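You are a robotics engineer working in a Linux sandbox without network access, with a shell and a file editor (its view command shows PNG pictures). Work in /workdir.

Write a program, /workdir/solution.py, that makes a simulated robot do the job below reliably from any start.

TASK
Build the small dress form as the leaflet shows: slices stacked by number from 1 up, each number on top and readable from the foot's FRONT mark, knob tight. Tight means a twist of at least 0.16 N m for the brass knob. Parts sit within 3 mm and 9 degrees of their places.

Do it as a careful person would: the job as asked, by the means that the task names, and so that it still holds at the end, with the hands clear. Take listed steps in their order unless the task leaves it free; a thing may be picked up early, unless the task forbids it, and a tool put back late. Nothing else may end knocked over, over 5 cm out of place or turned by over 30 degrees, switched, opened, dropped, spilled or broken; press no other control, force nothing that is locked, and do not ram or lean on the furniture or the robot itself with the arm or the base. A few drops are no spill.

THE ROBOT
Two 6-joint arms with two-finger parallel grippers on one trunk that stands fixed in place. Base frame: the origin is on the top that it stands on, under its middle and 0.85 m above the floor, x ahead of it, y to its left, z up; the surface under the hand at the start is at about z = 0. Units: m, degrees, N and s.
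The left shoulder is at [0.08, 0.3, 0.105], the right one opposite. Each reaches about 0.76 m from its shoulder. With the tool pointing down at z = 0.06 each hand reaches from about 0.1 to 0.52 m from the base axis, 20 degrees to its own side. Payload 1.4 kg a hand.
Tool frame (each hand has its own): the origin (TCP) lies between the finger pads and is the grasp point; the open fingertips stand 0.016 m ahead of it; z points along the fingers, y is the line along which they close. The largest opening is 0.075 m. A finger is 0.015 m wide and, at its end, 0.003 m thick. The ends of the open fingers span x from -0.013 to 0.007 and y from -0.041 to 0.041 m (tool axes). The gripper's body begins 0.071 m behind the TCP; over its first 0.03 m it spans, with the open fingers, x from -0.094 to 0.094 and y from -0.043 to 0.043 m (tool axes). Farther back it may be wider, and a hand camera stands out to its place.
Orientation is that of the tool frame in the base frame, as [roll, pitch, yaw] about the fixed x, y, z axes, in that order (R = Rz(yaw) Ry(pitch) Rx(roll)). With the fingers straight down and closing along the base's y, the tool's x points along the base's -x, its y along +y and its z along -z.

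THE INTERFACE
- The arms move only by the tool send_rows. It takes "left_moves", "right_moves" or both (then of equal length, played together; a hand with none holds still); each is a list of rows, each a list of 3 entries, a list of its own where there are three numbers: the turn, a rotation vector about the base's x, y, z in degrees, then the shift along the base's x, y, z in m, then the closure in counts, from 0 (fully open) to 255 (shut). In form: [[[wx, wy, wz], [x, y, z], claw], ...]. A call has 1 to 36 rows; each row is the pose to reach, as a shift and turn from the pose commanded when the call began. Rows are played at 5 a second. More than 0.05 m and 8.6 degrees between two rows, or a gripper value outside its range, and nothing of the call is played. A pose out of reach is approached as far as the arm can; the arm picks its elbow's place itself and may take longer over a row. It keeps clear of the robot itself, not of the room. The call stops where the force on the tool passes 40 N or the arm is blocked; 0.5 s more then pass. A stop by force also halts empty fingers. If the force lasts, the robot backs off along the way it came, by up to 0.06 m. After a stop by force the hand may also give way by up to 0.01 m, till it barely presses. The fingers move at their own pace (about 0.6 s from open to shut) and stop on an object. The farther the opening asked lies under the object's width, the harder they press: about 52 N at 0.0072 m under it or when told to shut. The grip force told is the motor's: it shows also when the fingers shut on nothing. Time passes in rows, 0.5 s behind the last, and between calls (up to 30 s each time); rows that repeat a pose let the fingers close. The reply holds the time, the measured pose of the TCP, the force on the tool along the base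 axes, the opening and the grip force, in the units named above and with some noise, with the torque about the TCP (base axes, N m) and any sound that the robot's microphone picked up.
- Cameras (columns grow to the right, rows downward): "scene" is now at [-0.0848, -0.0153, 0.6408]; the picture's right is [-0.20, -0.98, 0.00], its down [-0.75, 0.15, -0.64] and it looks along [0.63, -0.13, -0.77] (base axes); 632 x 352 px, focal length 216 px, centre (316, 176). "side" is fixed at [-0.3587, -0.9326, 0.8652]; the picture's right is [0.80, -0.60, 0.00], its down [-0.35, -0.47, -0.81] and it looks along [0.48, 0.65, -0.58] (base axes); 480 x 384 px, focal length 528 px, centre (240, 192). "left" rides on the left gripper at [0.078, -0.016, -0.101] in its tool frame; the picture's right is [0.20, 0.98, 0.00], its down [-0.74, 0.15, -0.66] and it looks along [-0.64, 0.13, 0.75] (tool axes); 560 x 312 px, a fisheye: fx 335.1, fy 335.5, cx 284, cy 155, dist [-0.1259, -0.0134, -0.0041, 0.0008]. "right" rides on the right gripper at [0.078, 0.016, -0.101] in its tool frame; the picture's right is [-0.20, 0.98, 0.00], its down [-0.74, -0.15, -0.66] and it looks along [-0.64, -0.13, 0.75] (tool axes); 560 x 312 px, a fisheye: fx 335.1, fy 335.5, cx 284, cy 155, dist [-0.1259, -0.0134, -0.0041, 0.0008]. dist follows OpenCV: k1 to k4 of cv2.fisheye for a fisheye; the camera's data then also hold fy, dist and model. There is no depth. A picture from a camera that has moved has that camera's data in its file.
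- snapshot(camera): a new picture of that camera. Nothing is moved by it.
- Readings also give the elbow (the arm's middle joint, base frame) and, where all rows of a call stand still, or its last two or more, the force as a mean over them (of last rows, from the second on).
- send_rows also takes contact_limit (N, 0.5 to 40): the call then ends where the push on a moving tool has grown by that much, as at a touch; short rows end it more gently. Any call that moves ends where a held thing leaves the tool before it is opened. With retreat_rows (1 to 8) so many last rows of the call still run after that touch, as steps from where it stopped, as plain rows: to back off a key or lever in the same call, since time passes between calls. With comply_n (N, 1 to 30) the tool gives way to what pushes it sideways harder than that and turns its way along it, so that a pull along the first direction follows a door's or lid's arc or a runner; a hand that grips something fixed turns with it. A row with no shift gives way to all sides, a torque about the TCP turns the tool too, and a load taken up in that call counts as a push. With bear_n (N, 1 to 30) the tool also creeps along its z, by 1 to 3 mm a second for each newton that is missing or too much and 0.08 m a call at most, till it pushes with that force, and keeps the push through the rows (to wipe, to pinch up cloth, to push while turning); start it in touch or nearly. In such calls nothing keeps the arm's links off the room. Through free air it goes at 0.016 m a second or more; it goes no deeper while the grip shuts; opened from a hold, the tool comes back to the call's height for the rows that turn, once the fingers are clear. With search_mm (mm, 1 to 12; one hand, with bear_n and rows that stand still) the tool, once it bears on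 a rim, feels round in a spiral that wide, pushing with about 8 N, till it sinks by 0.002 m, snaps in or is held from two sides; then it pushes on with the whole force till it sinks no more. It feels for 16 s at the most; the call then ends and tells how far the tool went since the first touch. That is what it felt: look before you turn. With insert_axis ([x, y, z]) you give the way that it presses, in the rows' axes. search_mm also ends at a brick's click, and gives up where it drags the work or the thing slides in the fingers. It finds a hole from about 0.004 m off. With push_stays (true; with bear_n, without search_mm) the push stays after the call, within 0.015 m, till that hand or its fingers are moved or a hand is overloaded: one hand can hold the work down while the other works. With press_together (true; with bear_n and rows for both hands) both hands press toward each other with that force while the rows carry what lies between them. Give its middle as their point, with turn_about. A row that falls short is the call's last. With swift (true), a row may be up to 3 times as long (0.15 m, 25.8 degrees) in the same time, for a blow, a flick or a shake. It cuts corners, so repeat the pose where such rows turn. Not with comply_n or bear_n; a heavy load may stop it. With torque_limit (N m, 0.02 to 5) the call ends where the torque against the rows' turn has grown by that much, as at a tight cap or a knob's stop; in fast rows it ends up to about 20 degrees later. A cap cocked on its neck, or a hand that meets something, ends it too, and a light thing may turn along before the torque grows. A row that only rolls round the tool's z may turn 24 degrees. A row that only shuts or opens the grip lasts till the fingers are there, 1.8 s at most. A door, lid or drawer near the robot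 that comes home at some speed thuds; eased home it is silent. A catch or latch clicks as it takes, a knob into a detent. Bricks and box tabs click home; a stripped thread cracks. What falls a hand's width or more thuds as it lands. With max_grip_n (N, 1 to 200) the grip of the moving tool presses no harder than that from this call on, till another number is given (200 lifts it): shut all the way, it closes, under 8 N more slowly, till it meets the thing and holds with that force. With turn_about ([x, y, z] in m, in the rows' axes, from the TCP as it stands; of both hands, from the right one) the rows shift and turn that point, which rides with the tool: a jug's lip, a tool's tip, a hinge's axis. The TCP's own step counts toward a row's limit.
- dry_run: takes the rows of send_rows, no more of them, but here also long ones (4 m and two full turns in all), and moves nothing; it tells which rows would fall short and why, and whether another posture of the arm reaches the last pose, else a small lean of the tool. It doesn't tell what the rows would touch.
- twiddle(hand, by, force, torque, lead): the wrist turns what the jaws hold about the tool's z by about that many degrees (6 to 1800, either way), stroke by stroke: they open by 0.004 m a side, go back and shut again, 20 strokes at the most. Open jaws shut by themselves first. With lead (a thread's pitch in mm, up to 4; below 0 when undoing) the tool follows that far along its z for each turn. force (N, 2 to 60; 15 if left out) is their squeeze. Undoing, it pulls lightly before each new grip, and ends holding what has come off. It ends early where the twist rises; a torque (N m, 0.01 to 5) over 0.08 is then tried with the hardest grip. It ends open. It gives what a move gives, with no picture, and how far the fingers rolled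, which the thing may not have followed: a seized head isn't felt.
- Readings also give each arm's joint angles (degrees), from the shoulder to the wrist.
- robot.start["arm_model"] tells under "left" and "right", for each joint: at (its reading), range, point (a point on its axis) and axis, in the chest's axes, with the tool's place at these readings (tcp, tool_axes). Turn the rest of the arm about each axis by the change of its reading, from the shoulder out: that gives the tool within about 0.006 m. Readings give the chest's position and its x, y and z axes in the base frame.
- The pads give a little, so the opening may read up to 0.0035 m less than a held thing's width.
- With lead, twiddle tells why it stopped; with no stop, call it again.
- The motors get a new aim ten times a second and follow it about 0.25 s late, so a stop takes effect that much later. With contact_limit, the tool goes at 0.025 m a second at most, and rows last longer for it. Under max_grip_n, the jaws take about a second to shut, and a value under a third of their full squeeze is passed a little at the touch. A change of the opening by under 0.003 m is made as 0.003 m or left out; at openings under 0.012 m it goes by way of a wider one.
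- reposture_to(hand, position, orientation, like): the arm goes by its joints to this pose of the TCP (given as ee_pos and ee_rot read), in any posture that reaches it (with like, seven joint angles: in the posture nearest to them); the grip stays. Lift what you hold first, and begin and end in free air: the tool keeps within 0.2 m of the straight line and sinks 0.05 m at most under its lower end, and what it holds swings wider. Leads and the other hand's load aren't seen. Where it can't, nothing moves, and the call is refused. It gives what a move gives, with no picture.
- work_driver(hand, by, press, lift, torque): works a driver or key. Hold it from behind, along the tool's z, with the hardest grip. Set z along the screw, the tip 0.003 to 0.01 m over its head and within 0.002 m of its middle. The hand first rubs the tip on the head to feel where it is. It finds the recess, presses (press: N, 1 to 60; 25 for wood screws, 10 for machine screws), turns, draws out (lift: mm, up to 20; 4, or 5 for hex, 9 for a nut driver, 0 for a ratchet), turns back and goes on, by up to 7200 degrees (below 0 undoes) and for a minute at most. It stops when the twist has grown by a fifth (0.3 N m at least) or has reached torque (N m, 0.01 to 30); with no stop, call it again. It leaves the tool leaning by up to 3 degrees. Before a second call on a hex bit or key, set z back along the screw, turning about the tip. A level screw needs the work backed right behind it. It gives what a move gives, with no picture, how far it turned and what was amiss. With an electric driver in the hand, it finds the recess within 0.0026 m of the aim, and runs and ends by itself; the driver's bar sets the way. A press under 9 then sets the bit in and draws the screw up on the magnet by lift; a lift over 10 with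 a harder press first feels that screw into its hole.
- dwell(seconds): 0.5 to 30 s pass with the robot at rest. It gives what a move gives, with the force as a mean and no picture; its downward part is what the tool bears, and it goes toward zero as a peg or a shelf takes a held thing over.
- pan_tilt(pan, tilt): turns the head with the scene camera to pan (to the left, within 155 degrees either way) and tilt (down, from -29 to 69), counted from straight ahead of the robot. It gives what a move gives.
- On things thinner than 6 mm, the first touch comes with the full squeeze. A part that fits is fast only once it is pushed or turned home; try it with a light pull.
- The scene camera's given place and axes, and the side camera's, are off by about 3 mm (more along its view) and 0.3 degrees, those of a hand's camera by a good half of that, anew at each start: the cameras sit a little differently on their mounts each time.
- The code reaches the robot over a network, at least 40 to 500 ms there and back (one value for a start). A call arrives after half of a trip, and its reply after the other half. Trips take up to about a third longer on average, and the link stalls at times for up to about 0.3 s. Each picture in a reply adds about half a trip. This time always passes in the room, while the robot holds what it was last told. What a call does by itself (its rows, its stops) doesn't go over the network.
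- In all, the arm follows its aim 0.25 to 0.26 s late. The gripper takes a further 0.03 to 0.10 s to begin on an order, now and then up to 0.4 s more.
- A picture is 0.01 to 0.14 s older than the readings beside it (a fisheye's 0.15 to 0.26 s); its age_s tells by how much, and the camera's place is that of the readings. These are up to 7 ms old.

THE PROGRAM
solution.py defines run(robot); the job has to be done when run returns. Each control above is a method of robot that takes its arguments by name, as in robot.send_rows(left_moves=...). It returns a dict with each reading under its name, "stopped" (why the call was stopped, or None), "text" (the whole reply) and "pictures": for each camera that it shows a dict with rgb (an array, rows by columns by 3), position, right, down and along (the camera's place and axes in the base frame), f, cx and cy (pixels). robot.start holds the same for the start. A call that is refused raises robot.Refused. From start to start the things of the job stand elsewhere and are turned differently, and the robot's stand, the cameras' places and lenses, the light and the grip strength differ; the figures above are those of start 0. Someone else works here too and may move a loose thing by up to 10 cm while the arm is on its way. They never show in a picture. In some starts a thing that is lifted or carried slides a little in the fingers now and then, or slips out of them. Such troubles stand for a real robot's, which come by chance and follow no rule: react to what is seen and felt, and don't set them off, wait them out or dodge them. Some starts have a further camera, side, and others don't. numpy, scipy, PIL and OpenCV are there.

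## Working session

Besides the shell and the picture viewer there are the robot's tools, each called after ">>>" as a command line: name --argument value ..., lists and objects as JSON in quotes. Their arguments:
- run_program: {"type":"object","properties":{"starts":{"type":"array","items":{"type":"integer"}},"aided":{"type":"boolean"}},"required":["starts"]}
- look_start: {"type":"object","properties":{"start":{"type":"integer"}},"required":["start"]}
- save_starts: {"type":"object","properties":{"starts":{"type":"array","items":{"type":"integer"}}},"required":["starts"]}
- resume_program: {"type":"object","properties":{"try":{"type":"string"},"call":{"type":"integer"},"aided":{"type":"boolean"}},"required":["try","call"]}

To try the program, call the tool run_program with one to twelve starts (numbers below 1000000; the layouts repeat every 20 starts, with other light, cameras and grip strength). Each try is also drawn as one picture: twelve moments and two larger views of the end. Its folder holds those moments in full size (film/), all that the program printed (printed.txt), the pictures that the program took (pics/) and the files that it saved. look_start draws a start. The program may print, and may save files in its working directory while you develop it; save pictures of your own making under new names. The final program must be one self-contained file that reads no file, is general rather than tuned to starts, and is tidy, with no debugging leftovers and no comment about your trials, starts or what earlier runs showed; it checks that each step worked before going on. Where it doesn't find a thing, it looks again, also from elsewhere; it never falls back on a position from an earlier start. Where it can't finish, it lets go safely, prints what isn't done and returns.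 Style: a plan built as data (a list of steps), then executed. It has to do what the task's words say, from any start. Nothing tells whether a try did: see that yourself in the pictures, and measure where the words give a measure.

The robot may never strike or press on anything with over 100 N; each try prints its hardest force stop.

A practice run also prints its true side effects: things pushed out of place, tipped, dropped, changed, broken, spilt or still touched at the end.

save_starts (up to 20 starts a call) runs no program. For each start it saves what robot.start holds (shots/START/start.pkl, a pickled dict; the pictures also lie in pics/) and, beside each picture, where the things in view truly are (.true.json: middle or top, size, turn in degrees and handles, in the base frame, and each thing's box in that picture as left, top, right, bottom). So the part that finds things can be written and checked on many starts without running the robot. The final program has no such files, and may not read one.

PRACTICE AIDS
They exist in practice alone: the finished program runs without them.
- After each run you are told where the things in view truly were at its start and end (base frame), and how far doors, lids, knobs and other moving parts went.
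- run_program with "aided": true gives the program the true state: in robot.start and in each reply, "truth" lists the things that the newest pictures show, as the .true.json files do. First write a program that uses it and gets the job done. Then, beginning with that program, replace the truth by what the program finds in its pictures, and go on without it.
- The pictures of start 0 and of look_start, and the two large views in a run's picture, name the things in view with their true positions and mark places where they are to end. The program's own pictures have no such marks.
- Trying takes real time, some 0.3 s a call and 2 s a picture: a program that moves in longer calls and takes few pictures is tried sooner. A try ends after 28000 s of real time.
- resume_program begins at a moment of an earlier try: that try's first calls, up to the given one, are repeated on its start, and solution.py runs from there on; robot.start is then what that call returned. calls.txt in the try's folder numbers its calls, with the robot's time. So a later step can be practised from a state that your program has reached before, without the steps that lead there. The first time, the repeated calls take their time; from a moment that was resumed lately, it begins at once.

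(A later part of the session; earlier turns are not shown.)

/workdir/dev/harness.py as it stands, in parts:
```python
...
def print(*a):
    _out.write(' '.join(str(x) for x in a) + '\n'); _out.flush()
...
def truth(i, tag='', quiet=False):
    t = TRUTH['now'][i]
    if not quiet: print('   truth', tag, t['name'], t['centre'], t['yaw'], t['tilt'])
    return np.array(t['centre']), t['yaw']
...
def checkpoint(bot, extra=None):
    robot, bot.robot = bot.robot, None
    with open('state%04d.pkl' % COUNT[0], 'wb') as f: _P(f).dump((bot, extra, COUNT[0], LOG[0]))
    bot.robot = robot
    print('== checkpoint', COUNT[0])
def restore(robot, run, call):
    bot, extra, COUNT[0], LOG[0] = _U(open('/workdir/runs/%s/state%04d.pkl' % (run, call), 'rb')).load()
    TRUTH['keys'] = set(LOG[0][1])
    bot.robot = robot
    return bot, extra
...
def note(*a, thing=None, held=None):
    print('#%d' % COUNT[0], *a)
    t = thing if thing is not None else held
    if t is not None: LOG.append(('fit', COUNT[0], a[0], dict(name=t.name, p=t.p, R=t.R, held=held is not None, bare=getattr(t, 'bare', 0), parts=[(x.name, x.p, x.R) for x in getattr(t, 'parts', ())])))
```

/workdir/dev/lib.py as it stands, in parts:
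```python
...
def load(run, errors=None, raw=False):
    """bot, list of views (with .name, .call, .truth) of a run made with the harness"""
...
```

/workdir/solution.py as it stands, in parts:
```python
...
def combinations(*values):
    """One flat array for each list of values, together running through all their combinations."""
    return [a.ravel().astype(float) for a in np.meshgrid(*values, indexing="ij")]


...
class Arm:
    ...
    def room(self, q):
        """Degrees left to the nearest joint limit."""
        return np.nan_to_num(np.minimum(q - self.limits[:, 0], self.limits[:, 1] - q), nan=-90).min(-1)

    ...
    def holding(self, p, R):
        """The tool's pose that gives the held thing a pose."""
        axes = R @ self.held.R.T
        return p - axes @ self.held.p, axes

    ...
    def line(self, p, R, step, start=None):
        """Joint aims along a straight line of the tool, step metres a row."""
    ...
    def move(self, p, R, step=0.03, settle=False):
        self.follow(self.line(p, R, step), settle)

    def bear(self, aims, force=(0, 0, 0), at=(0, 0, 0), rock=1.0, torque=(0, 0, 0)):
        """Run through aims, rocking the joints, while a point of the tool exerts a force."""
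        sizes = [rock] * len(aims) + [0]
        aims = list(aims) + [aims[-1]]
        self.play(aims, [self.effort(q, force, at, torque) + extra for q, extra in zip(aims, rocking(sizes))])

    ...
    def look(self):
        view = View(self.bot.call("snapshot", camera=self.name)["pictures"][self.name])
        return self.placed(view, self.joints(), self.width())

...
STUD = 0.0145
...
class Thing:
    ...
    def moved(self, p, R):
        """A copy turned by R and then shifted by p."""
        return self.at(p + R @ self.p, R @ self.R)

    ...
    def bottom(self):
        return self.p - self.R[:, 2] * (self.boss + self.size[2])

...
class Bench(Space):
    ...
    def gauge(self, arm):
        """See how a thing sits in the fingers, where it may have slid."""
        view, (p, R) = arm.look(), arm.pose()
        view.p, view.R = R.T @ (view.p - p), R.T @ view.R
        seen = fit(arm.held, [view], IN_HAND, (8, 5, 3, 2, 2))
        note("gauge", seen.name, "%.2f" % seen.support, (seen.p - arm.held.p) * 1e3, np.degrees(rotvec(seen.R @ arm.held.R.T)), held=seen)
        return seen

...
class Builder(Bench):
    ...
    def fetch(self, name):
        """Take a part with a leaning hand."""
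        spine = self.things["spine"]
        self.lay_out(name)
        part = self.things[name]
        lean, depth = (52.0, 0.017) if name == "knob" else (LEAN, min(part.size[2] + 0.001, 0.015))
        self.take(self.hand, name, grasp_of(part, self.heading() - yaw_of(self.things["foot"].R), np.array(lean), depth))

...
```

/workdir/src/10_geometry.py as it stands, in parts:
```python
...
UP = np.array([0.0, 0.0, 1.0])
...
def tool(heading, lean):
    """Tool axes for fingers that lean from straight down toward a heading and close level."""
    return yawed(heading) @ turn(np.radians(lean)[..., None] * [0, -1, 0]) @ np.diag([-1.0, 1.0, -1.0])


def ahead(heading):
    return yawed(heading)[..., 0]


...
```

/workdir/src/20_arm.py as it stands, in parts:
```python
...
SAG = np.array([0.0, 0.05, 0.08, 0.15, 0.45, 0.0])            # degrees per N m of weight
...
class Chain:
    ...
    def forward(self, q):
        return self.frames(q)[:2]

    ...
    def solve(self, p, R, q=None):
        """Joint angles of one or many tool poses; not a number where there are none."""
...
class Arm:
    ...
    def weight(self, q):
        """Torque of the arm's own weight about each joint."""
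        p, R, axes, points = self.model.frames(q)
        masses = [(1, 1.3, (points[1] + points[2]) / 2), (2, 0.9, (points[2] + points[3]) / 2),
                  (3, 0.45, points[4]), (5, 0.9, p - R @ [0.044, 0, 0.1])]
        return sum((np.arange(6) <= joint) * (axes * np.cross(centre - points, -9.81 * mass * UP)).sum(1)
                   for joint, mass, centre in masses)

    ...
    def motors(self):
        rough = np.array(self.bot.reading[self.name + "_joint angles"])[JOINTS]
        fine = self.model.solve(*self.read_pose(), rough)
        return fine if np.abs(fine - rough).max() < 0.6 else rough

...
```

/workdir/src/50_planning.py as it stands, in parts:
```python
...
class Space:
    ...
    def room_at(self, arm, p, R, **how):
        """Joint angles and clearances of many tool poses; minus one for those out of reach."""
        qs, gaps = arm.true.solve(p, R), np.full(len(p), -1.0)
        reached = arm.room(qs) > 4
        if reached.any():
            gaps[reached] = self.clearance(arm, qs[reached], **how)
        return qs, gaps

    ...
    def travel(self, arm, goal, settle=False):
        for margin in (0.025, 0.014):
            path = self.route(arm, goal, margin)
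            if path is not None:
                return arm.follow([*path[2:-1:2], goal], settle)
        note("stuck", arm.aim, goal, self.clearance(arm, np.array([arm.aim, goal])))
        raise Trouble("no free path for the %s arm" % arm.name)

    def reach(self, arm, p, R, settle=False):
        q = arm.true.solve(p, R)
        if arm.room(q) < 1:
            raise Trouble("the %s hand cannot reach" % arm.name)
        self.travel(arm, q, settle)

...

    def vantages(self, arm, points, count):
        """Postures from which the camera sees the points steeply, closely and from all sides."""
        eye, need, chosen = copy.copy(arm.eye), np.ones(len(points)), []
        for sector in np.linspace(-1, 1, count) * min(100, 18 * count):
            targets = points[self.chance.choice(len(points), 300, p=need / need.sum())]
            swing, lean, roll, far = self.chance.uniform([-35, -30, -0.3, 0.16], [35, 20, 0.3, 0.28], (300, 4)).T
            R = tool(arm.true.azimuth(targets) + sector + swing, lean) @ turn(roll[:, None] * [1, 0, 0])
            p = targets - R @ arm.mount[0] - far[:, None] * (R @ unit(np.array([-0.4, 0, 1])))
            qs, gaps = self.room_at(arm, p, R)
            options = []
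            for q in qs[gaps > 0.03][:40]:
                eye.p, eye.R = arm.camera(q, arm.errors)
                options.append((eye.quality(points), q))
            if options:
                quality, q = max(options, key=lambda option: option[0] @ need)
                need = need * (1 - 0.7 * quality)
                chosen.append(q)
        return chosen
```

View /workdir/tmp/m0.png

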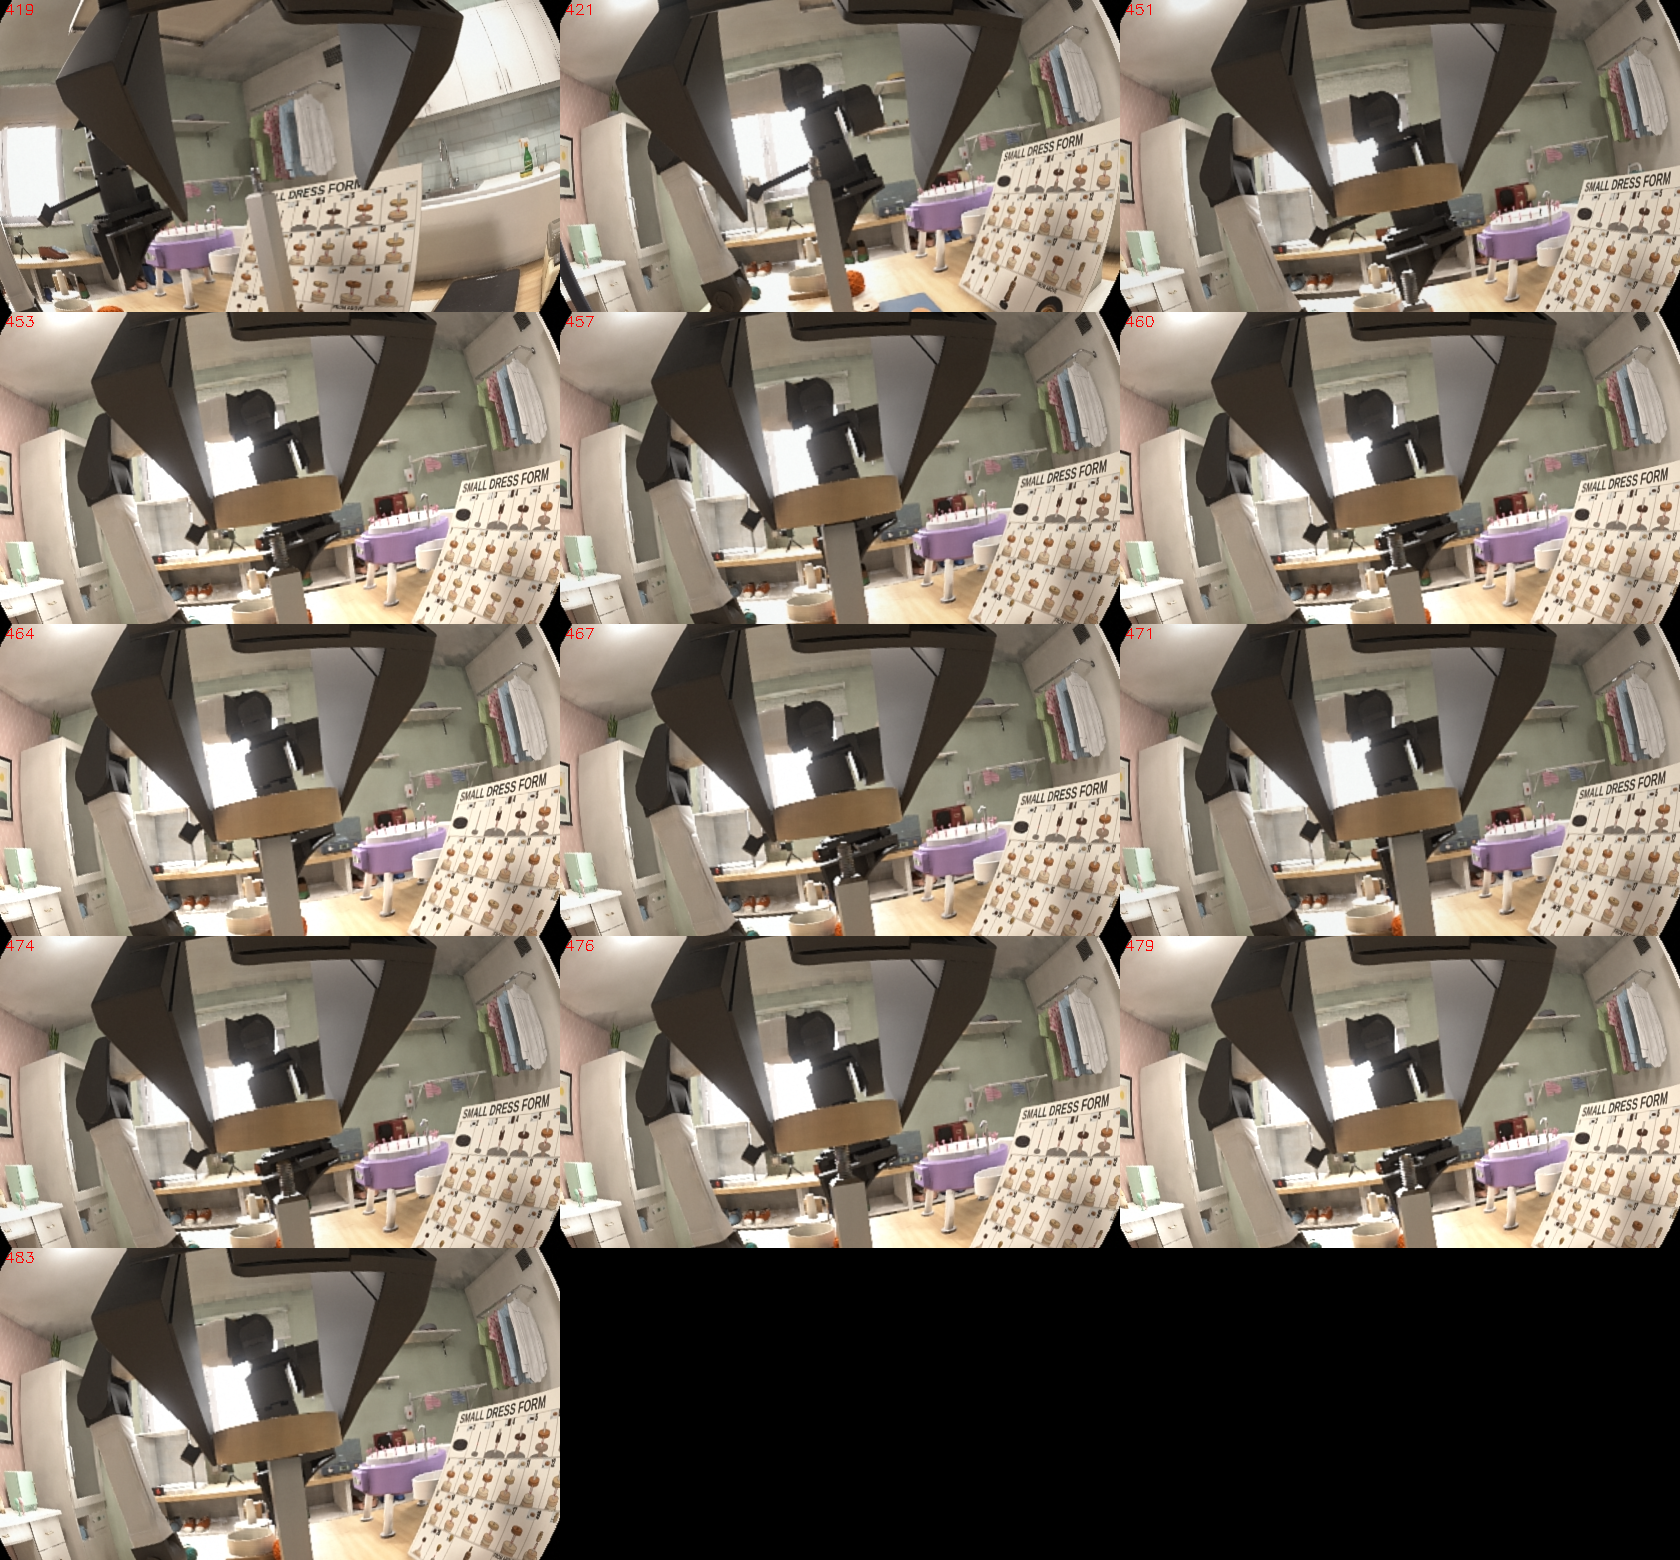

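```bash
cd /workdir; cat > dev/t29.py <<'E'
from lib import *
b,V=load('runs/018_start13')
for v in V:
    if v.call>=140 and v.name=='right':
        T={t['name']:t for t in v.truth}
        s=T.get('spine'); 
        hi=[t for t in v.truth if t['name'] not in('spine','foot') and t['centre'][2]>.2]
        if hi: print(v.call, s and (s['centre'],s['yaw'],s['tilt']), [(t['name'],t['centre'],t['yaw'],t['tilt']) for t in hi], b.right.true.forward(v.joints)[0]*1e3)
print(V[-1].truth[1])
E
python dev/t29.py; cat dev/e12.py
```

```text
145 None [('thick column', [0.277, -0.026, 0.3], -174.0, 1)] [278.39 -35.64 312.94]
147 None [('thick column', [0.276, -0.027, 0.297], -174.0, 1)] [276.04 -35.35 310.04]
197 None [('oval hem plate', [0.274, -0.025, 0.312], 96.0, 1)] [274.73 -34.45 320.31]
199 None [('oval hem plate', [0.273, -0.026, 0.287], 96.0, 1)] [274.23 -35.2  295.56]
250 None [('plywood slice', [0.274, -0.024, 0.315], -84.0, 0)] [274.83 -32.05 319.94]
252 None [('plywood slice', [0.275, -0.025, 0.29], -84.0, 0)] [275.07 -31.88 295.04]
254 None [('plywood slice', [0.275, -0.024, 0.281], -84.0, 0)] [276.89 -31.27 286.56]
257 None [('plywood slice', [0.278, -0.024, 0.289], -84.0, 1)] [278.59 -30.9  293.88]
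261 None [('plywood slice', [0.279, -0.024, 0.268], -84.0, 1)] [280.11 -31.89 273.05]
264 None [('plywood slice', [0.274, -0.025, 0.288], -84.0, 0)] [273.93 -31.33 293.68]
346 None [('plywood slice', [0.27, -0.02, 0.312], -85.0, 1)] [270.71 -27.44 318.19]
348 None [('plywood slice', [0.272, -0.021, 0.288], -85.0, 1)] [272.35 -28.51 294.19]
396 None [('plywood slice', [0.271, -0.021, 0.311], -84.0, 1)] [271.75 -28.33 316.87]
398 None [('plywood slice', [0.271, -0.022, 0.288], -84.0, 1)] [272.12 -29.32 295.07]
400 None [('plywood slice', [0.271, -0.022, 0.281], -84.0, 0)] [271.26 -29.21 288.03]
403 None [('plywood slice', [0.274, -0.022, 0.289], -84.0, 1)] [274.52 -29.28 295.73]
451 None [('plywood slice', [0.27, -0.019, 0.308], -84.0, 1)] [270.12 -28.46 314.92]
453 None [('plywood slice', [0.271, -0.02, 0.287], -84.0, 1)] [272.18 -28.98 293.83]
457 None [('plywood slice', [0.273, -0.02, 0.268], -85.0, 1)] [273.87 -29.2  273.92]
460 None [('plywood slice', [0.274, -0.019, 0.287], -84.0, 1)] [275.11 -28.59 293.2 ]
464 None [('plywood slice', [0.276, -0.02, 0.268], -85.0, 1)] [276.6  -28.98 274.3 ]
467 None [('plywood slice', [0.272, -0.02, 0.286], -85.0, 1)] [271.7  -28.45 293.04]
471 None [('plywood slice', [0.271, -0.021, 0.268], -85.0, 1)] [271.31 -28.95 273.87]
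474 None [('plywood slice', [0.272, -0.017, 0.289], -85.0, 1)] [272.23 -25.79 295.09]
476 None [('plywood slice', [0.273, -0.017, 0.282], -85.0, 1)] [273.14 -25.66 288.02]
479 None [('plywood slice', [0.271, -0.023, 0.287], -84.0, 1)] [272.45 -32.25 293.44]
483 None [('plywood slice', [0.273, -0.023, 0.267], -85.0, 1)] [273.78 -31.93 273.79]
{'name': 'square spine', 'centre': [0.275, -0.026, 0.142], 'size': [0.012, 0.012, 0.267], 'yaw': 6.0, 'tilt': 1, 'foot_top_z': [0.008, 0.276]}
BULGE = [0, 1, 2, 2, 1, 0, 0, -1, -2, -4, -2, 0, 1]
def true_thing(i):
    t = TRUTH['now'][i]; th = Thing('t%d' % i, *t['size'], bulge=BULGE[i - 3] * 1e-3 if i > 2 else 0)
    th.R = yawed(t['yaw']); th.p = np.array(t['centre']) + [0, 0, t['size'][2] / 2 + .0015] - th.R[:, 1] * th.bulge
    return th
def ahead(h): return yawed(h)[:, 0]
def grasp(thing, h, lean, back, low=0.002):
    l = np.radians(lean); p = thing.middle() - back * ahead(h)
    p[2] = thing.p[2] - min(thing.size[2], 0.02) + 0.016 * np.cos(l) + 0.006 * np.sin(l) + low
    return p, tool(h, lean)
def relook(sp, arm, thing, h):
    sp.reach(arm, thing.p + [0, 0, 0.075] - 0.03 * ahead(h), tool(h, 0)); v = arm.look()
    f = fit(thing, [v], [.01, .01, 0, 0, 0, .2, 0, 0, 0, 0, 0], (12, 8, 5, 3, 2, 2))
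    print('  fit', f.name, f.p * 1e3, yaw_of(f.R), '%.2f' % f.support, 'moved', (f.p - thing.p) * 1e3); return f
def take(sp, arm, thing, h, lean, back):
    p, R = grasp(thing, h, lean, back)
    arm.grip(thing.size[1] + 0.022)
    sp.reach(arm, p + 0.05 * UP, R); arm.move(p + 0.006 * UP, R, step=0.012, settle=True); arm.move(p, R, step=0.003); state(arm, '  at')
    arm.grip(0, rows=4); state(arm, '  shut')
    p1, R1 = arm.pose(); held = thing.moved(-R1.T @ p1, R1.T); print('  held', held.p * 1e3, np.degrees(rotvec(held.R @ tool(0, lean) @ yawed(-yaw_of(thing.R) + h))))
    held.p[1] -= held.middle()[1]
    arm.held = held; del sp.things[thing.name]
    arm.move(p + 0.06 * UP, R, step=0.012)
def put(sp, arm, p, R):
    H = R @ arm.held.R.T; g = p - H @ arm.held.p
    sp.reach(arm, g + 0.05 * UP, H); arm.move(g - 0.002 * UP, H, step=0.008); state(arm, '  put')
    arm.grip(arm.held.size[1] + 0.02); th = arm.held.moved(*arm.pose()); arm.held = None; th.R = yawed(yaw_of(th.R)); th.p[2] = p[2]; sp.things[th.name] = th
    arm.move(g + 0.06 * UP, H, step=0.015); return th
def thread(sp, arm, spine, z_end, yaw, i):
    S = yawed(yaw); H = S @ arm.held.R.T; h = arm.held.size[2]; at = arm.held.p - arm.held.R[:, 2] * h
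    def aim(z, d=(0, 0, 0)): return spine.p + spine.R[:, 2] * (z - spine.p[2]) + d - H @ at, H
    def where(tag):
        p, M = arm.pose(); c = p + M @ at; print('  ', tag, '#%d' % COUNT[0], 'z %.1f' % (c[2] * 1e3), 'err', (c - (spine.p + spine.R[:, 2] * (c[2] - spine.p[2])))[:2] * 1e3, 'lag %.1f' % ((p - arm.true.forward(arm.aim)[0])[2] * 1e3), 'turn', np.degrees(rotvec(M @ H.T)), 'F', arm.bot.reading['right_force'], 'w', arm.width())
    top = spine.p[2]; sp.reach(arm.bot.left, spine.p - .09 * ahead(-45) + .02 * UP, tool(-45, 58))
    p, _ = aim(top + 0.045); sp.reach(arm, p - 0.03 * ahead(yaw_of(H @ tool(0, 0).T)), yawed(-25) @ H); arm.move(*aim(top + 0.025), step=0.015); arm.move(*aim(top + 0.02), step=0.01, settle=True); where('hover'); arm.look(); arm.bot.left.look(); truth(i)
    for z in (0.004, -0.008, -0.02):
        arm.bear(arm.line(*aim(top + z), 0.001)); where('down'); arm.look(); arm.bot.left.look(); truth(i); truth(1)
    z = top - 0.02
    while z > z_end - 0.003:
        z = max(z - 0.05, z_end - 0.004); arm.bear(arm.line(*aim(z), 0.004)); where('slide'); arm.look(); truth(i); truth(1)
        if arm.pose()[0][2] - aim(z)[0][2] > 0.02: raise Trouble('jam')
    arm.follow([arm.joints()]); arm.grip(arm.held.size[1] + 0.016); arm.held = None; truth(i)
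    p, M = arm.pose(); arm.move(p - 0.07 * ahead(96) + 0.01 * UP, M, step=0.012); arm.look(); arm.bot.left.look(); truth(i); truth(1); truth(0); park(sp)
def park(sp): sp.reach(sp.bot.left, np.array([.32, .3, .15]), tool(0, 10))
@guarded
def run(robot):
    b, sp = restore(robot, '012_start13', 111); L, R = b.left, b.right
    TRUTH['now'] = LOG[0][1]['truth']; foot, spine, fyaw = sp.things['foot'], sp.things['spine'], -84.14
    z = foot.p[2]; STAGE = np.array([.15, .03, .0015])
    for i, h, yaw in ((2, 23, 0), (3, 90, 180), (14, 90, 180)):
        if i == 2: th = copy.copy(R.held)
        else:
            th = relook(sp, R, sp.things['t%d' % i], h); h += wrap(yaw_of(th.R) - h, 90)
            take(sp, R, th, h, 0, 0); truth(i)
            th = put(sp, R, STAGE + th.size[2] * UP, yawed(90 + yaw)); truth(i)
            th = relook(sp, R, th, 90); h = 90 + wrap(yaw_of(th.R) - 90, 90)
            take(sp, R, th, h, 54 if i == 2 else 50, 0.011 if i == 2 else 0.015); R.look(); truth(i)
            checkpoint(b, sp)
        thread(sp, R, spine, z, fyaw + 180 + yaw, i); z += th.size[2]
        th.p, th.R = foot.p * [1, 1, 0] + z * UP, foot.R; sp.things[th.name] = th
    checkpoint(b, sp)
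```

```bash
cd /workdir; cat > dev/t30.py <<'E'
from lib import *
run=sys.argv[1]
L=pickle.load(open(run+'/log.pkl','rb'))
b,V=load(run)
for e in L[1:]:
    if e[0]=='call' and int(sys.argv[2])<=e[1]<=int(sys.argv[3]):
        r=e[3]; b.reading=r; a=b.right; q=a.motors(); p,R=a.true.forward(q+SAG*a.weight(q))
        T={t['name']:t for t in r.get('truth',[])}
        print(e[1],e[2],p*1e3,'lean %.1f'%-np.degrees(np.arcsin(R[2,0])),r['right_force'],r['right_gripper_width'],[(k[:6],t['centre'],t['yaw'],t['tilt']) for k,t in T.items() if 'spine' in k or 'foot' in k] if 'truth' in r else '')
E
python dev/t30.py runs/018_start118 78 115; python dev/t30.py runs/018_start13 79 93
```

```text
78 send_rows [ 311.46 -426.69  107.76] lean 61.4 [0.6, -0.7, 1.1] 0.075 [('dress ', [0.285, -0.02, 0.018], -90.0, 0), ('square', [0.39, -0.427, 0.142], -90.0, 0)]
79 send_rows [ 380.27 -425.45  109.31] lean 61.7 [0.1, -0.5, 0.4] 0.075 [('dress ', [0.285, -0.02, 0.018], -90.0, 0), ('square', [0.39, -0.427, 0.142], -90.0, 0)]
80 send_rows [ 380.47 -425.65  109.21] lean 61.7 [-0.4, -0.5, -0.7] 0.0115 [('dress ', [0.285, -0.02, 0.018], -90.0, 0), ('square', [0.39, -0.426, 0.142], -90.0, 0)]
81 send_rows [ 381.18 -425.14  138.12] lean 61.9 [0.1, -1.1, -2.6] 0.0115 [('dress ', [0.285, -0.02, 0.018], -90.0, 0), ('square', [0.39, -0.426, 0.17], -90.0, 0)]
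82 send_rows [ 383.62 -426.16  187.47] lean 62.9 [0.9, -0.7, -3.0] 0.0115 [('dress ', [0.285, -0.02, 0.018], -90.0, 0), ('square', [0.393, -0.427, 0.219], -90.0, 1)]
83 send_rows [281.13 -29.22 181.09] lean 61.8 [-1.6, -0.8, -2.2] 0.0115 [('dress ', [0.285, -0.02, 0.018], -90.0, 0), ('square', [0.285, -0.016, 0.212], -1.0, 0)]
79 send_rows [ 312.35 -425.83  111.86] lean 62.4 [0.4, -2.2, 1.1] 0.075 [('dress ', [0.274, -0.029, 0.018], -84.0, 0), ('square', [0.39, -0.427, 0.142], -90.0, 0)]
80 send_rows [ 381.98 -426.47  109.58] lean 61.9 [0.1, -0.7, 0.2] 0.075 [('dress ', [0.274, -0.029, 0.018], -84.0, 0), ('square', [0.39, -0.427, 0.142], -90.0, 0)]
81 send_rows [ 381.98 -426.57  109.58] lean 61.9 [0.2, -0.1, 0.1] 0.0116 [('dress ', [0.274, -0.029, 0.018], -84.0, 0), ('square', [0.39, -0.426, 0.142], -90.0, 0)]
82 send_rows [ 382.64 -425.48  139.21] lean 61.9 [-0.2, -0.6, -3.2] 0.0116 [('dress ', [0.274, -0.029, 0.018], -84.0, 0), ('square', [0.391, -0.426, 0.171], -90.0, 0)]
83 send_rows [ 384.11 -426.36  187.82] lean 62.6 [1.1, 0.0, -2.8] 0.0116 [('dress ', [0.274, -0.029, 0.018], -84.0, 0), ('square', [0.392, -0.427, 0.219], -90.0, 1)]
84 send_rows [275.63 -34.51 183.97] lean 61.8 [-1.4, -0.3, -2.9] 0.0116 [('dress ', [0.274, -0.029, 0.018], -84.0, 0), ('square', [0.274, -0.027, 0.216], 6.0, 0)]Traceback (most recent call last):
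  File "/workdir/dev/t30.py", line 7, in <module>
    r=e[3]; b.reading=r; a=b.right; q=a.motors(); p,R=a.true.forward(q+SAG*a.weight(q))
                                      ~~~~~~~~^^
  File "/workdir/src/20_arm.py", line 144, in motors
    rough = np.array(self.bot.reading[self.name + "_joint angles"])[JOINTS]
                     ~~~~~~~~~~~~~~~~^^^^^^^^^^^^^^^^^^^^^^^^^^^^^
KeyError: 'right_joint angles'
Traceback (most recent call last):
  File "/workdir/dev/t30.py", line 7, in <module>
    r=e[3]; b.reading=r; a=b.right; q=a.motors(); p,R=a.true.forward(q+SAG*a.weight(q))
                                      ~~~~~~~~^^
  File "/workdir/src/20_arm.py", line 144, in motors
    rough = np.array(self.bot.reading[self.name + "_joint angles"])[JOINTS]
                     ~~~~~~~~~~~~~~~~^^^^^^^^^^^^^^^^^^^^^^^^^^^^^
KeyError: 'right_joint angles'
```

View /workdir/runs/018_start118/film.png

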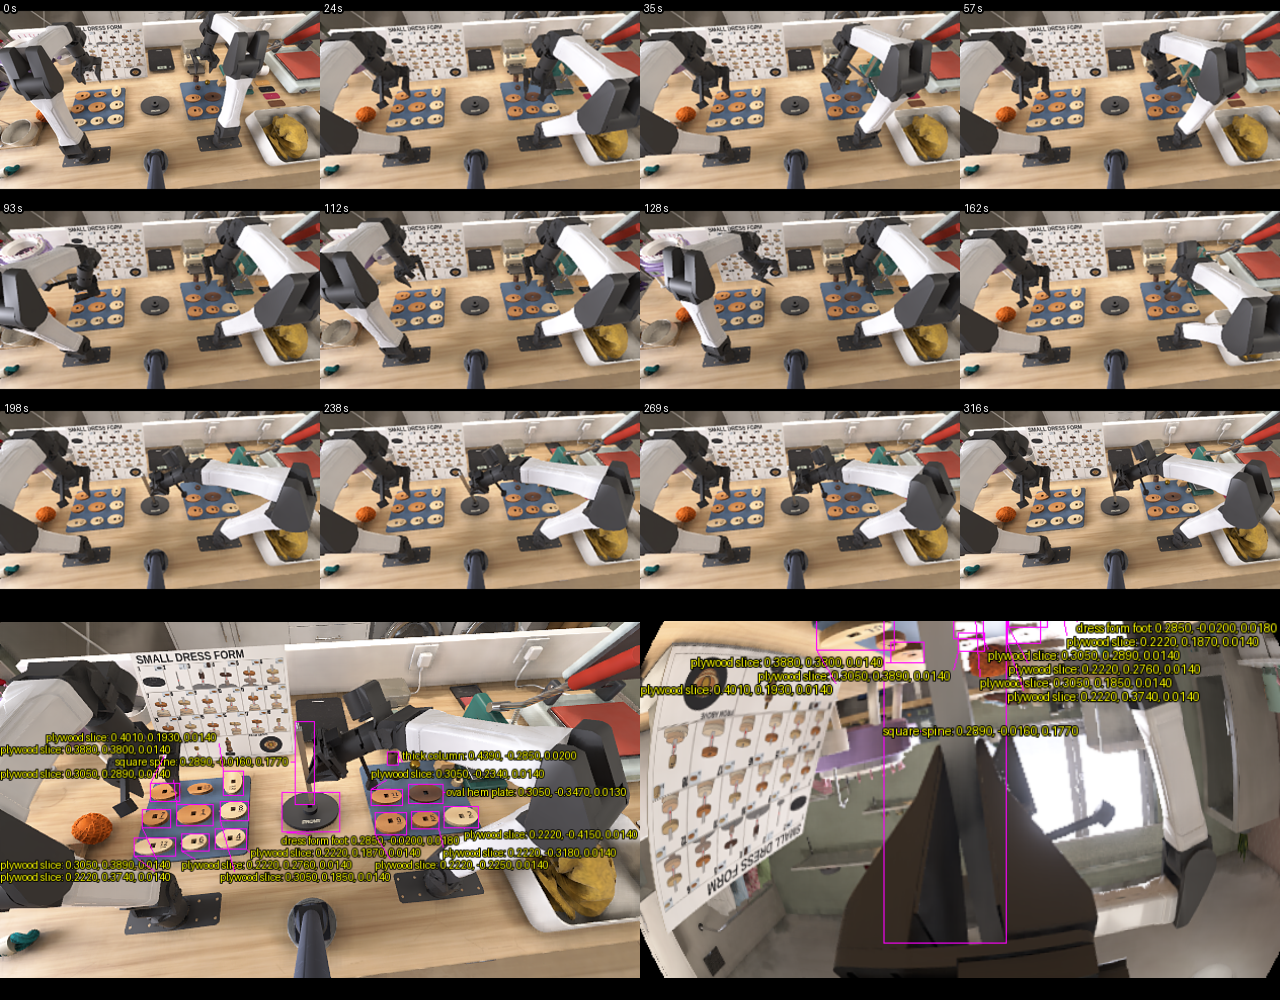

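```bash
cd /workdir; cat >> dev/lib.py <<'E'
class _U(pickle.Unpickler):
    def persistent_load(self, n): return globals()[n]
def state(run, call):
    bot, extra, _, _ = _U(open('/workdir/runs/%s/state%04d.pkl' % (run, call), 'rb')).load()
    return bot, extra[0]
E
cat > dev/t31.py <<'E'
from lib import *
b,B=state('018_start13',416); L,R=b.left,b.right
top=B.things['spine'].p
for h in (96,45):
  p,M=top+[0,0,.037]-.007*ahead(h),tool(h,57.)
  R.aim=R.true.solve(p,M); print('right',h,R.aim)
  for lean in (40,48,55,62,70):
    hs=np.arange(-140,11,10.); row=[]
    for far in (.075,.1,.13):
        Rr=tool(hs,lean+0*hs); q,g=B.room_at(L,top+.012*UP-Rr@[-.02,0,far],Rr,width=.075); print(lean,far,' '.join('%4.0f'%(x*1e3) if x>-1 else '   .' for x in g))
print(hs)
E
python dev/t31.py
```

```text
right 96 [ 33.4   -1.83  77.69  69.25  40.67 -45.74]
40 0.075    .    .    .    .    .    .    8   -0   -9  -17  -23    .    .    .    .    .
40 0.1    .    .    .    .    .    .    .   23   15    8    .    .    .    .    .    .
40 0.13    .    .    .    .    .    .    .    .    .    .    .    .    .    .    .    .
48 0.075    .    .    .    .    .   23   25   16    7   -2  -10  -16  -20    .    .    .
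48 0.1    .    .    .    .    .   45   47   38   30   21   13    7    .    .    .    .
48 0.13    .    .    .    .    .    .   75   66   58   50   43    .    .    .    .    .
55 0.075    .    .    .    .   21   27   29   22   16   11    4   -3   -8    .    .    .
55 0.1    .    .    .    .    .   49   51   44   39   33   27   18  -12    .    .    .
55 0.13    .    .    .    .    .   78   72   64   60   62   50    8    .    .    .    .
62 0.075    .    .    .    .   24   30   31   25   19   14   10    8   -9  -23    .    .
62 0.1    .    .    .    .   45   52   53   47   41   35   31   10  -27    .    .    .
62 0.13    .    .    .    .    .   76   62   48   43   42   51    4    .    .    .    .
70 0.075    .    .    .    .   27   33   34   28   22   17   14   12  -22  -41    .    .
70 0.1    .    .    .    .   48   54   50   38   36   21   34    7  -37    .    .    .
70 0.13    .    .    .    .    .   70   48   33   26    5   30    5  -45    .    .    .
right 45 [ 54.9  -17.25  94.67  46.59  97.05   6.36]
40 0.075    .    .    .    .    .    .  -28  -27  -25  -30  -34    .    .    .    .    .
40 0.1    .    .    .    .    .    .    .   -6   -8  -15    .    .    .    .    .    .
40 0.13    .    .    .    .    .    .    .    .    .    .    .    .    .    .    .    .
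48 0.075    .    .    .    .    .  -10  -17  -20  -20  -18  -29  -33  -33    .    .    .
48 0.1    .    .    .    .    .   13    6    2    0   -2  -10  -16    .    .    .    .
48 0.13    .    .    .    .    .    .   36   31   25   16    6    .    .    .    .    .
55 0.075    .    .    .    .   11    4   -3   -8  -10  -10  -20  -25  -22    .    .    .
55 0.1    .    .    .    .    .   26   19   13   10    6   -1   -7  -12    .    .    .
55 0.13    .    .    .    .    .   54   47   41   35   24   15    7    .    .    .    .
62 0.075    .    .    .    .   13   10    8    6    3   -1  -10  -15  -14  -23    .    .
62 0.1    .    .    .    .   35   31   28   24   19   14    7    1  -27    .    .    .
62 0.13    .    .    .    .    .   59   54   48   41   33   24    4    .    .    .    .
70 0.075    .    .    .    .   17   13   12   12   12    8    1   -4  -22  -41    .    .
70 0.1    .    .    .    .   38   34   31   29   26   21   18    7  -37    .    .    .
70 0.13    .    .    .    .    .   61   48   33   26    5   30    5  -45    .    .    .
[-140. -130. -120. -110. -100.  -90.  -80.  -70.  -60.  -50.  -40.  -30.  -20.  -10.    0.   10.]
```

```bash
cd /workdir; python - <<'E'
s=open('src/50_planning.py').read()
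s=s.replace('''    def vantages(self''','''    def peer(self, arm, point, heading, leans):
        """A close view of a point, from as near to a heading as the hand has room."""
        swing, lean, far = combinations([0, 10, -10, 20, -20, 30, -30, 45, -45, 90, -90, 180], leans, [0.075, 0.1, 0.13])
        R = tool(heading + swing, lean)
        qs, gaps = self.room_at(arm, point + 0.02 * R[..., 0] - far[:, None] * R[..., 2], R)
        self.travel(arm, qs[np.argmax(np.minimum(gaps, 0.015))])
        return arm.look()

    def vantages(self''')
open('src/50_planning.py','w').write(s)
E
cat > dev/e18.py <<'E'
def hover(B, name, level):
    arm, foot, spine = B.hand, B.things['foot'], B.things['spine']
    B.fetch(name); h = arm.held.size[2]
    def pose(level, aside=(0, 0, 0), R=foot.R): return arm.holding(spine.p + (level + h) * UP + aside, R)
    B.reach(arm, *pose(STUD + arm.held.size[1] / 2 + 0.006 - h / 2)); B.gauge(arm)
    return pose
def see(B, tag):
    arm = B.hand; arm.look(); B.peer(B.bot.left, B.things['spine'].p + 0.012 * UP, -30, [55, 62])
    note(tag, (arm.held.moved(*arm.pose()).bottom() - B.things['spine'].p) * 1e3, arm.bot.reading['right_force'], thing=arm.held.moved(*arm.pose())); note('spine', thing=B.things['spine'])
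@guarded
def run(robot):
    if robot.start['time'] > 1000:
        b, (B, _) = restore(robot, '018_start13', 416); arm = B.hand
        pose = hover(B, 'slice 4', 0)
        for aside in np.array([[0, 0, 0], [3, 0, 0], [0, -4, 0], [-3, -4, 0], [0, -3, 0]]) / 1e3:
            arm.move(*pose(STUD + .008, aside), step=.01, settle=True); see(B, 'hover')
        checkpoint(b, (B, 0))
        arm.bear(arm.line(*pose(.006, aside), .002)); see(B, 'stud')
        for d in ([3.5, 3.5, 0], [-3.5, -3.5, 0], [0, 0, 0]):
            arm.bear(arm.line(*pose(.006, aside + B.things['foot'].R @ d / 1e3), .001) + [arm.true.solve(*pose(.006, aside + B.things['foot'].R @ d / 1e3))] * 4); see(B, 'wiggle')
        arm.bear(arm.line(*pose(-.009, aside), .001)); see(B, 'down')
    else:
        b, (B, _) = restore(robot, '018_start13', 93); arm = B.hand
        pose = hover(B, 'knob', 0)
        for aside in np.array([[0, 0, 0], [3, 0, 0], [0, -4, 0]]) / 1e3:
            arm.move(*pose(STUD + .006, aside), step=.01, settle=True); see(B, 'hover')
        checkpoint(b, (B, 0))
E
cat src/*.py dev/harness.py dev/e18.py > solution.py; grep -n "^ *93\b\|^ *416\b" runs/018_start13/calls.txt | head; head -3 runs/018_start13/calls.txt
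```

```text
93:93 230.0 s send_rows
416:416 1121.4 s snapshot
1 3.3 s send_rows
2 4.7 s send_rows
3 9.8 s send_rows
```

>>> resume_program --try "018_start13" --call 416 --aided true

```text
start 13: the program ran to its end; ended at 1275 s after 70 calls; force stops 0; side effects: df slice4 is still touched; picture: runs/019_start13/film.png
truly, at the start (base frame, m): dress form foot middle [0.274, -0.029, 0.018], turned -84.0 degrees; square spine middle [0.39, -0.427, 0.142], turned -90.0 degrees; thick column middle [0.364, -0.231, 0.023], turned 23.0 degrees; oval hem plate middle [0.305, -0.347, 0.013], turned -90.0 degrees; plywood slice middle [0.305, 0.289, 0.014], turned -90.0 degrees; plywood slice middle [0.222, -0.414, 0.014], turned -90.0 degrees; plywood slice middle [0.388, 0.38, 0.014], turned -90.0 degrees; plywood slice middle [0.222, 0.187, 0.014], turned -90.0 degrees; plywood slice middle [0.222, -0.317, 0.014], turned -90.0 degrees; plywood slice middle [0.222, 0.276, 0.014], turned -90.0 degrees; plywood slice middle [0.305, 0.389, 0.014], turned -90.0 degrees; plywood slice middle [0.305, 0.185, 0.014], turned -90.0 degrees; plywood slice middle [0.222, -0.225, 0.014], turned -90.0 degrees; plywood slice middle [0.388, 0.189, 0.014], turned -90.0 degrees; plywood slice middle [0.305, -0.234, 0.014], turned -90.0 degrees; plywood slice middle [0.222, 0.374, 0.014], turned -90.0 degrees
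truly, at the end (base frame, m): dress form foot middle [0.274, -0.029, 0.018], turned -84.0 degrees; square spine middle [0.273, -0.027, 0.142], turned 6.0 degrees; thick column middle [0.274, -0.028, 0.051], turned -174.0 degrees; oval hem plate middle [0.274, -0.028, 0.07], turned 97.0 degrees; plywood slice middle [0.274, -0.028, 0.081], turned -84.0 degrees; plywood slice middle [0.275, -0.028, 0.093], turned -84.0 degrees; plywood slice middle [0.275, -0.027, 0.105], turned -84.0 degrees; plywood slice middle [0.274, -0.024, 0.259], turned -85.0 degrees; plywood slice middle [0.222, -0.318, 0.014], turned -90.0 degrees; plywood slice middle [0.222, 0.275, 0.014], turned -90.0 degrees; plywood slice middle [0.305, 0.388, 0.014], turned -90.0 degrees; plywood slice middle [0.305, 0.185, 0.014], turned -90.0 degrees; plywood slice middle [0.222, -0.225, 0.014], turned -90.0 degrees; plywood slice middle [0.388, 0.189, 0.014], turned -90.0 degrees; plywood slice middle [0.305, -0.234, 0.014], turned -90.0 degrees; plywood slice middle [0.222, 0.374, 0.014], turned -90.0 degrees
```

>>> resume_program --try "018_start13" --call 93 --aided true

```text
start 13: the program ran to its end; ended at 331 s after 38 calls; force stops 0; side effects: df knob is still touched; picture: runs/020_start13/film.png
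truly, at the start (base frame, m): dress form foot middle [0.274, -0.029, 0.018], turned -84.0 degrees; square spine middle [0.39, -0.427, 0.142], turned -90.0 degrees; thick column middle [0.364, -0.231, 0.023], turned 23.0 degrees; oval hem plate middle [0.305, -0.347, 0.013], turned -90.0 degrees; plywood slice middle [0.305, 0.289, 0.014], turned -90.0 degrees; plywood slice middle [0.222, -0.414, 0.014], turned -90.0 degrees; plywood slice middle [0.388, 0.38, 0.014], turned -90.0 degrees; plywood slice middle [0.222, 0.187, 0.014], turned -90.0 degrees; plywood slice middle [0.222, -0.317, 0.014], turned -90.0 degrees; plywood slice middle [0.222, 0.276, 0.014], turned -90.0 degrees; plywood slice middle [0.305, 0.389, 0.014], turned -90.0 degrees; plywood slice middle [0.305, 0.185, 0.014], turned -90.0 degrees; plywood slice middle [0.222, -0.225, 0.014], turned -90.0 degrees; plywood slice middle [0.388, 0.189, 0.014], turned -90.0 degrees; plywood slice middle [0.305, -0.234, 0.014], turned -90.0 degrees; plywood slice middle [0.222, 0.374, 0.014], turned -90.0 degrees
truly, at the end (base frame, m): dress form foot middle [0.274, -0.029, 0.018], turned -84.0 degrees; square spine middle [0.274, -0.029, 0.142], turned 6.0 degrees; thick column middle [0.364, -0.231, 0.023], turned 23.0 degrees; oval hem plate middle [0.305, -0.347, 0.013], turned -90.0 degrees; plywood slice middle [0.305, 0.289, 0.014], turned -90.0 degrees; plywood slice middle [0.222, -0.415, 0.014], turned -90.0 degrees; plywood slice middle [0.388, 0.38, 0.014], turned -90.0 degrees; plywood slice middle [0.222, 0.187, 0.014], turned -90.0 degrees; plywood slice middle [0.222, -0.318, 0.014], turned -90.0 degrees; plywood slice middle [0.222, 0.276, 0.014], turned -90.0 degrees; plywood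 slice middle [0.305, 0.389, 0.014], turned -90.0 degrees; plywood slice middle [0.305, 0.185, 0.014], turned -90.0 degrees; plywood slice middle [0.222, -0.225, 0.014], turned -90.0 degrees; plywood slice middle [0.388, 0.189, 0.014], turned -90.0 degrees; plywood slice middle [0.305, -0.234, 0.014], turned -90.0 degrees; plywood slice middle [0.222, 0.374, 0.014], turned -90.0 degrees
```

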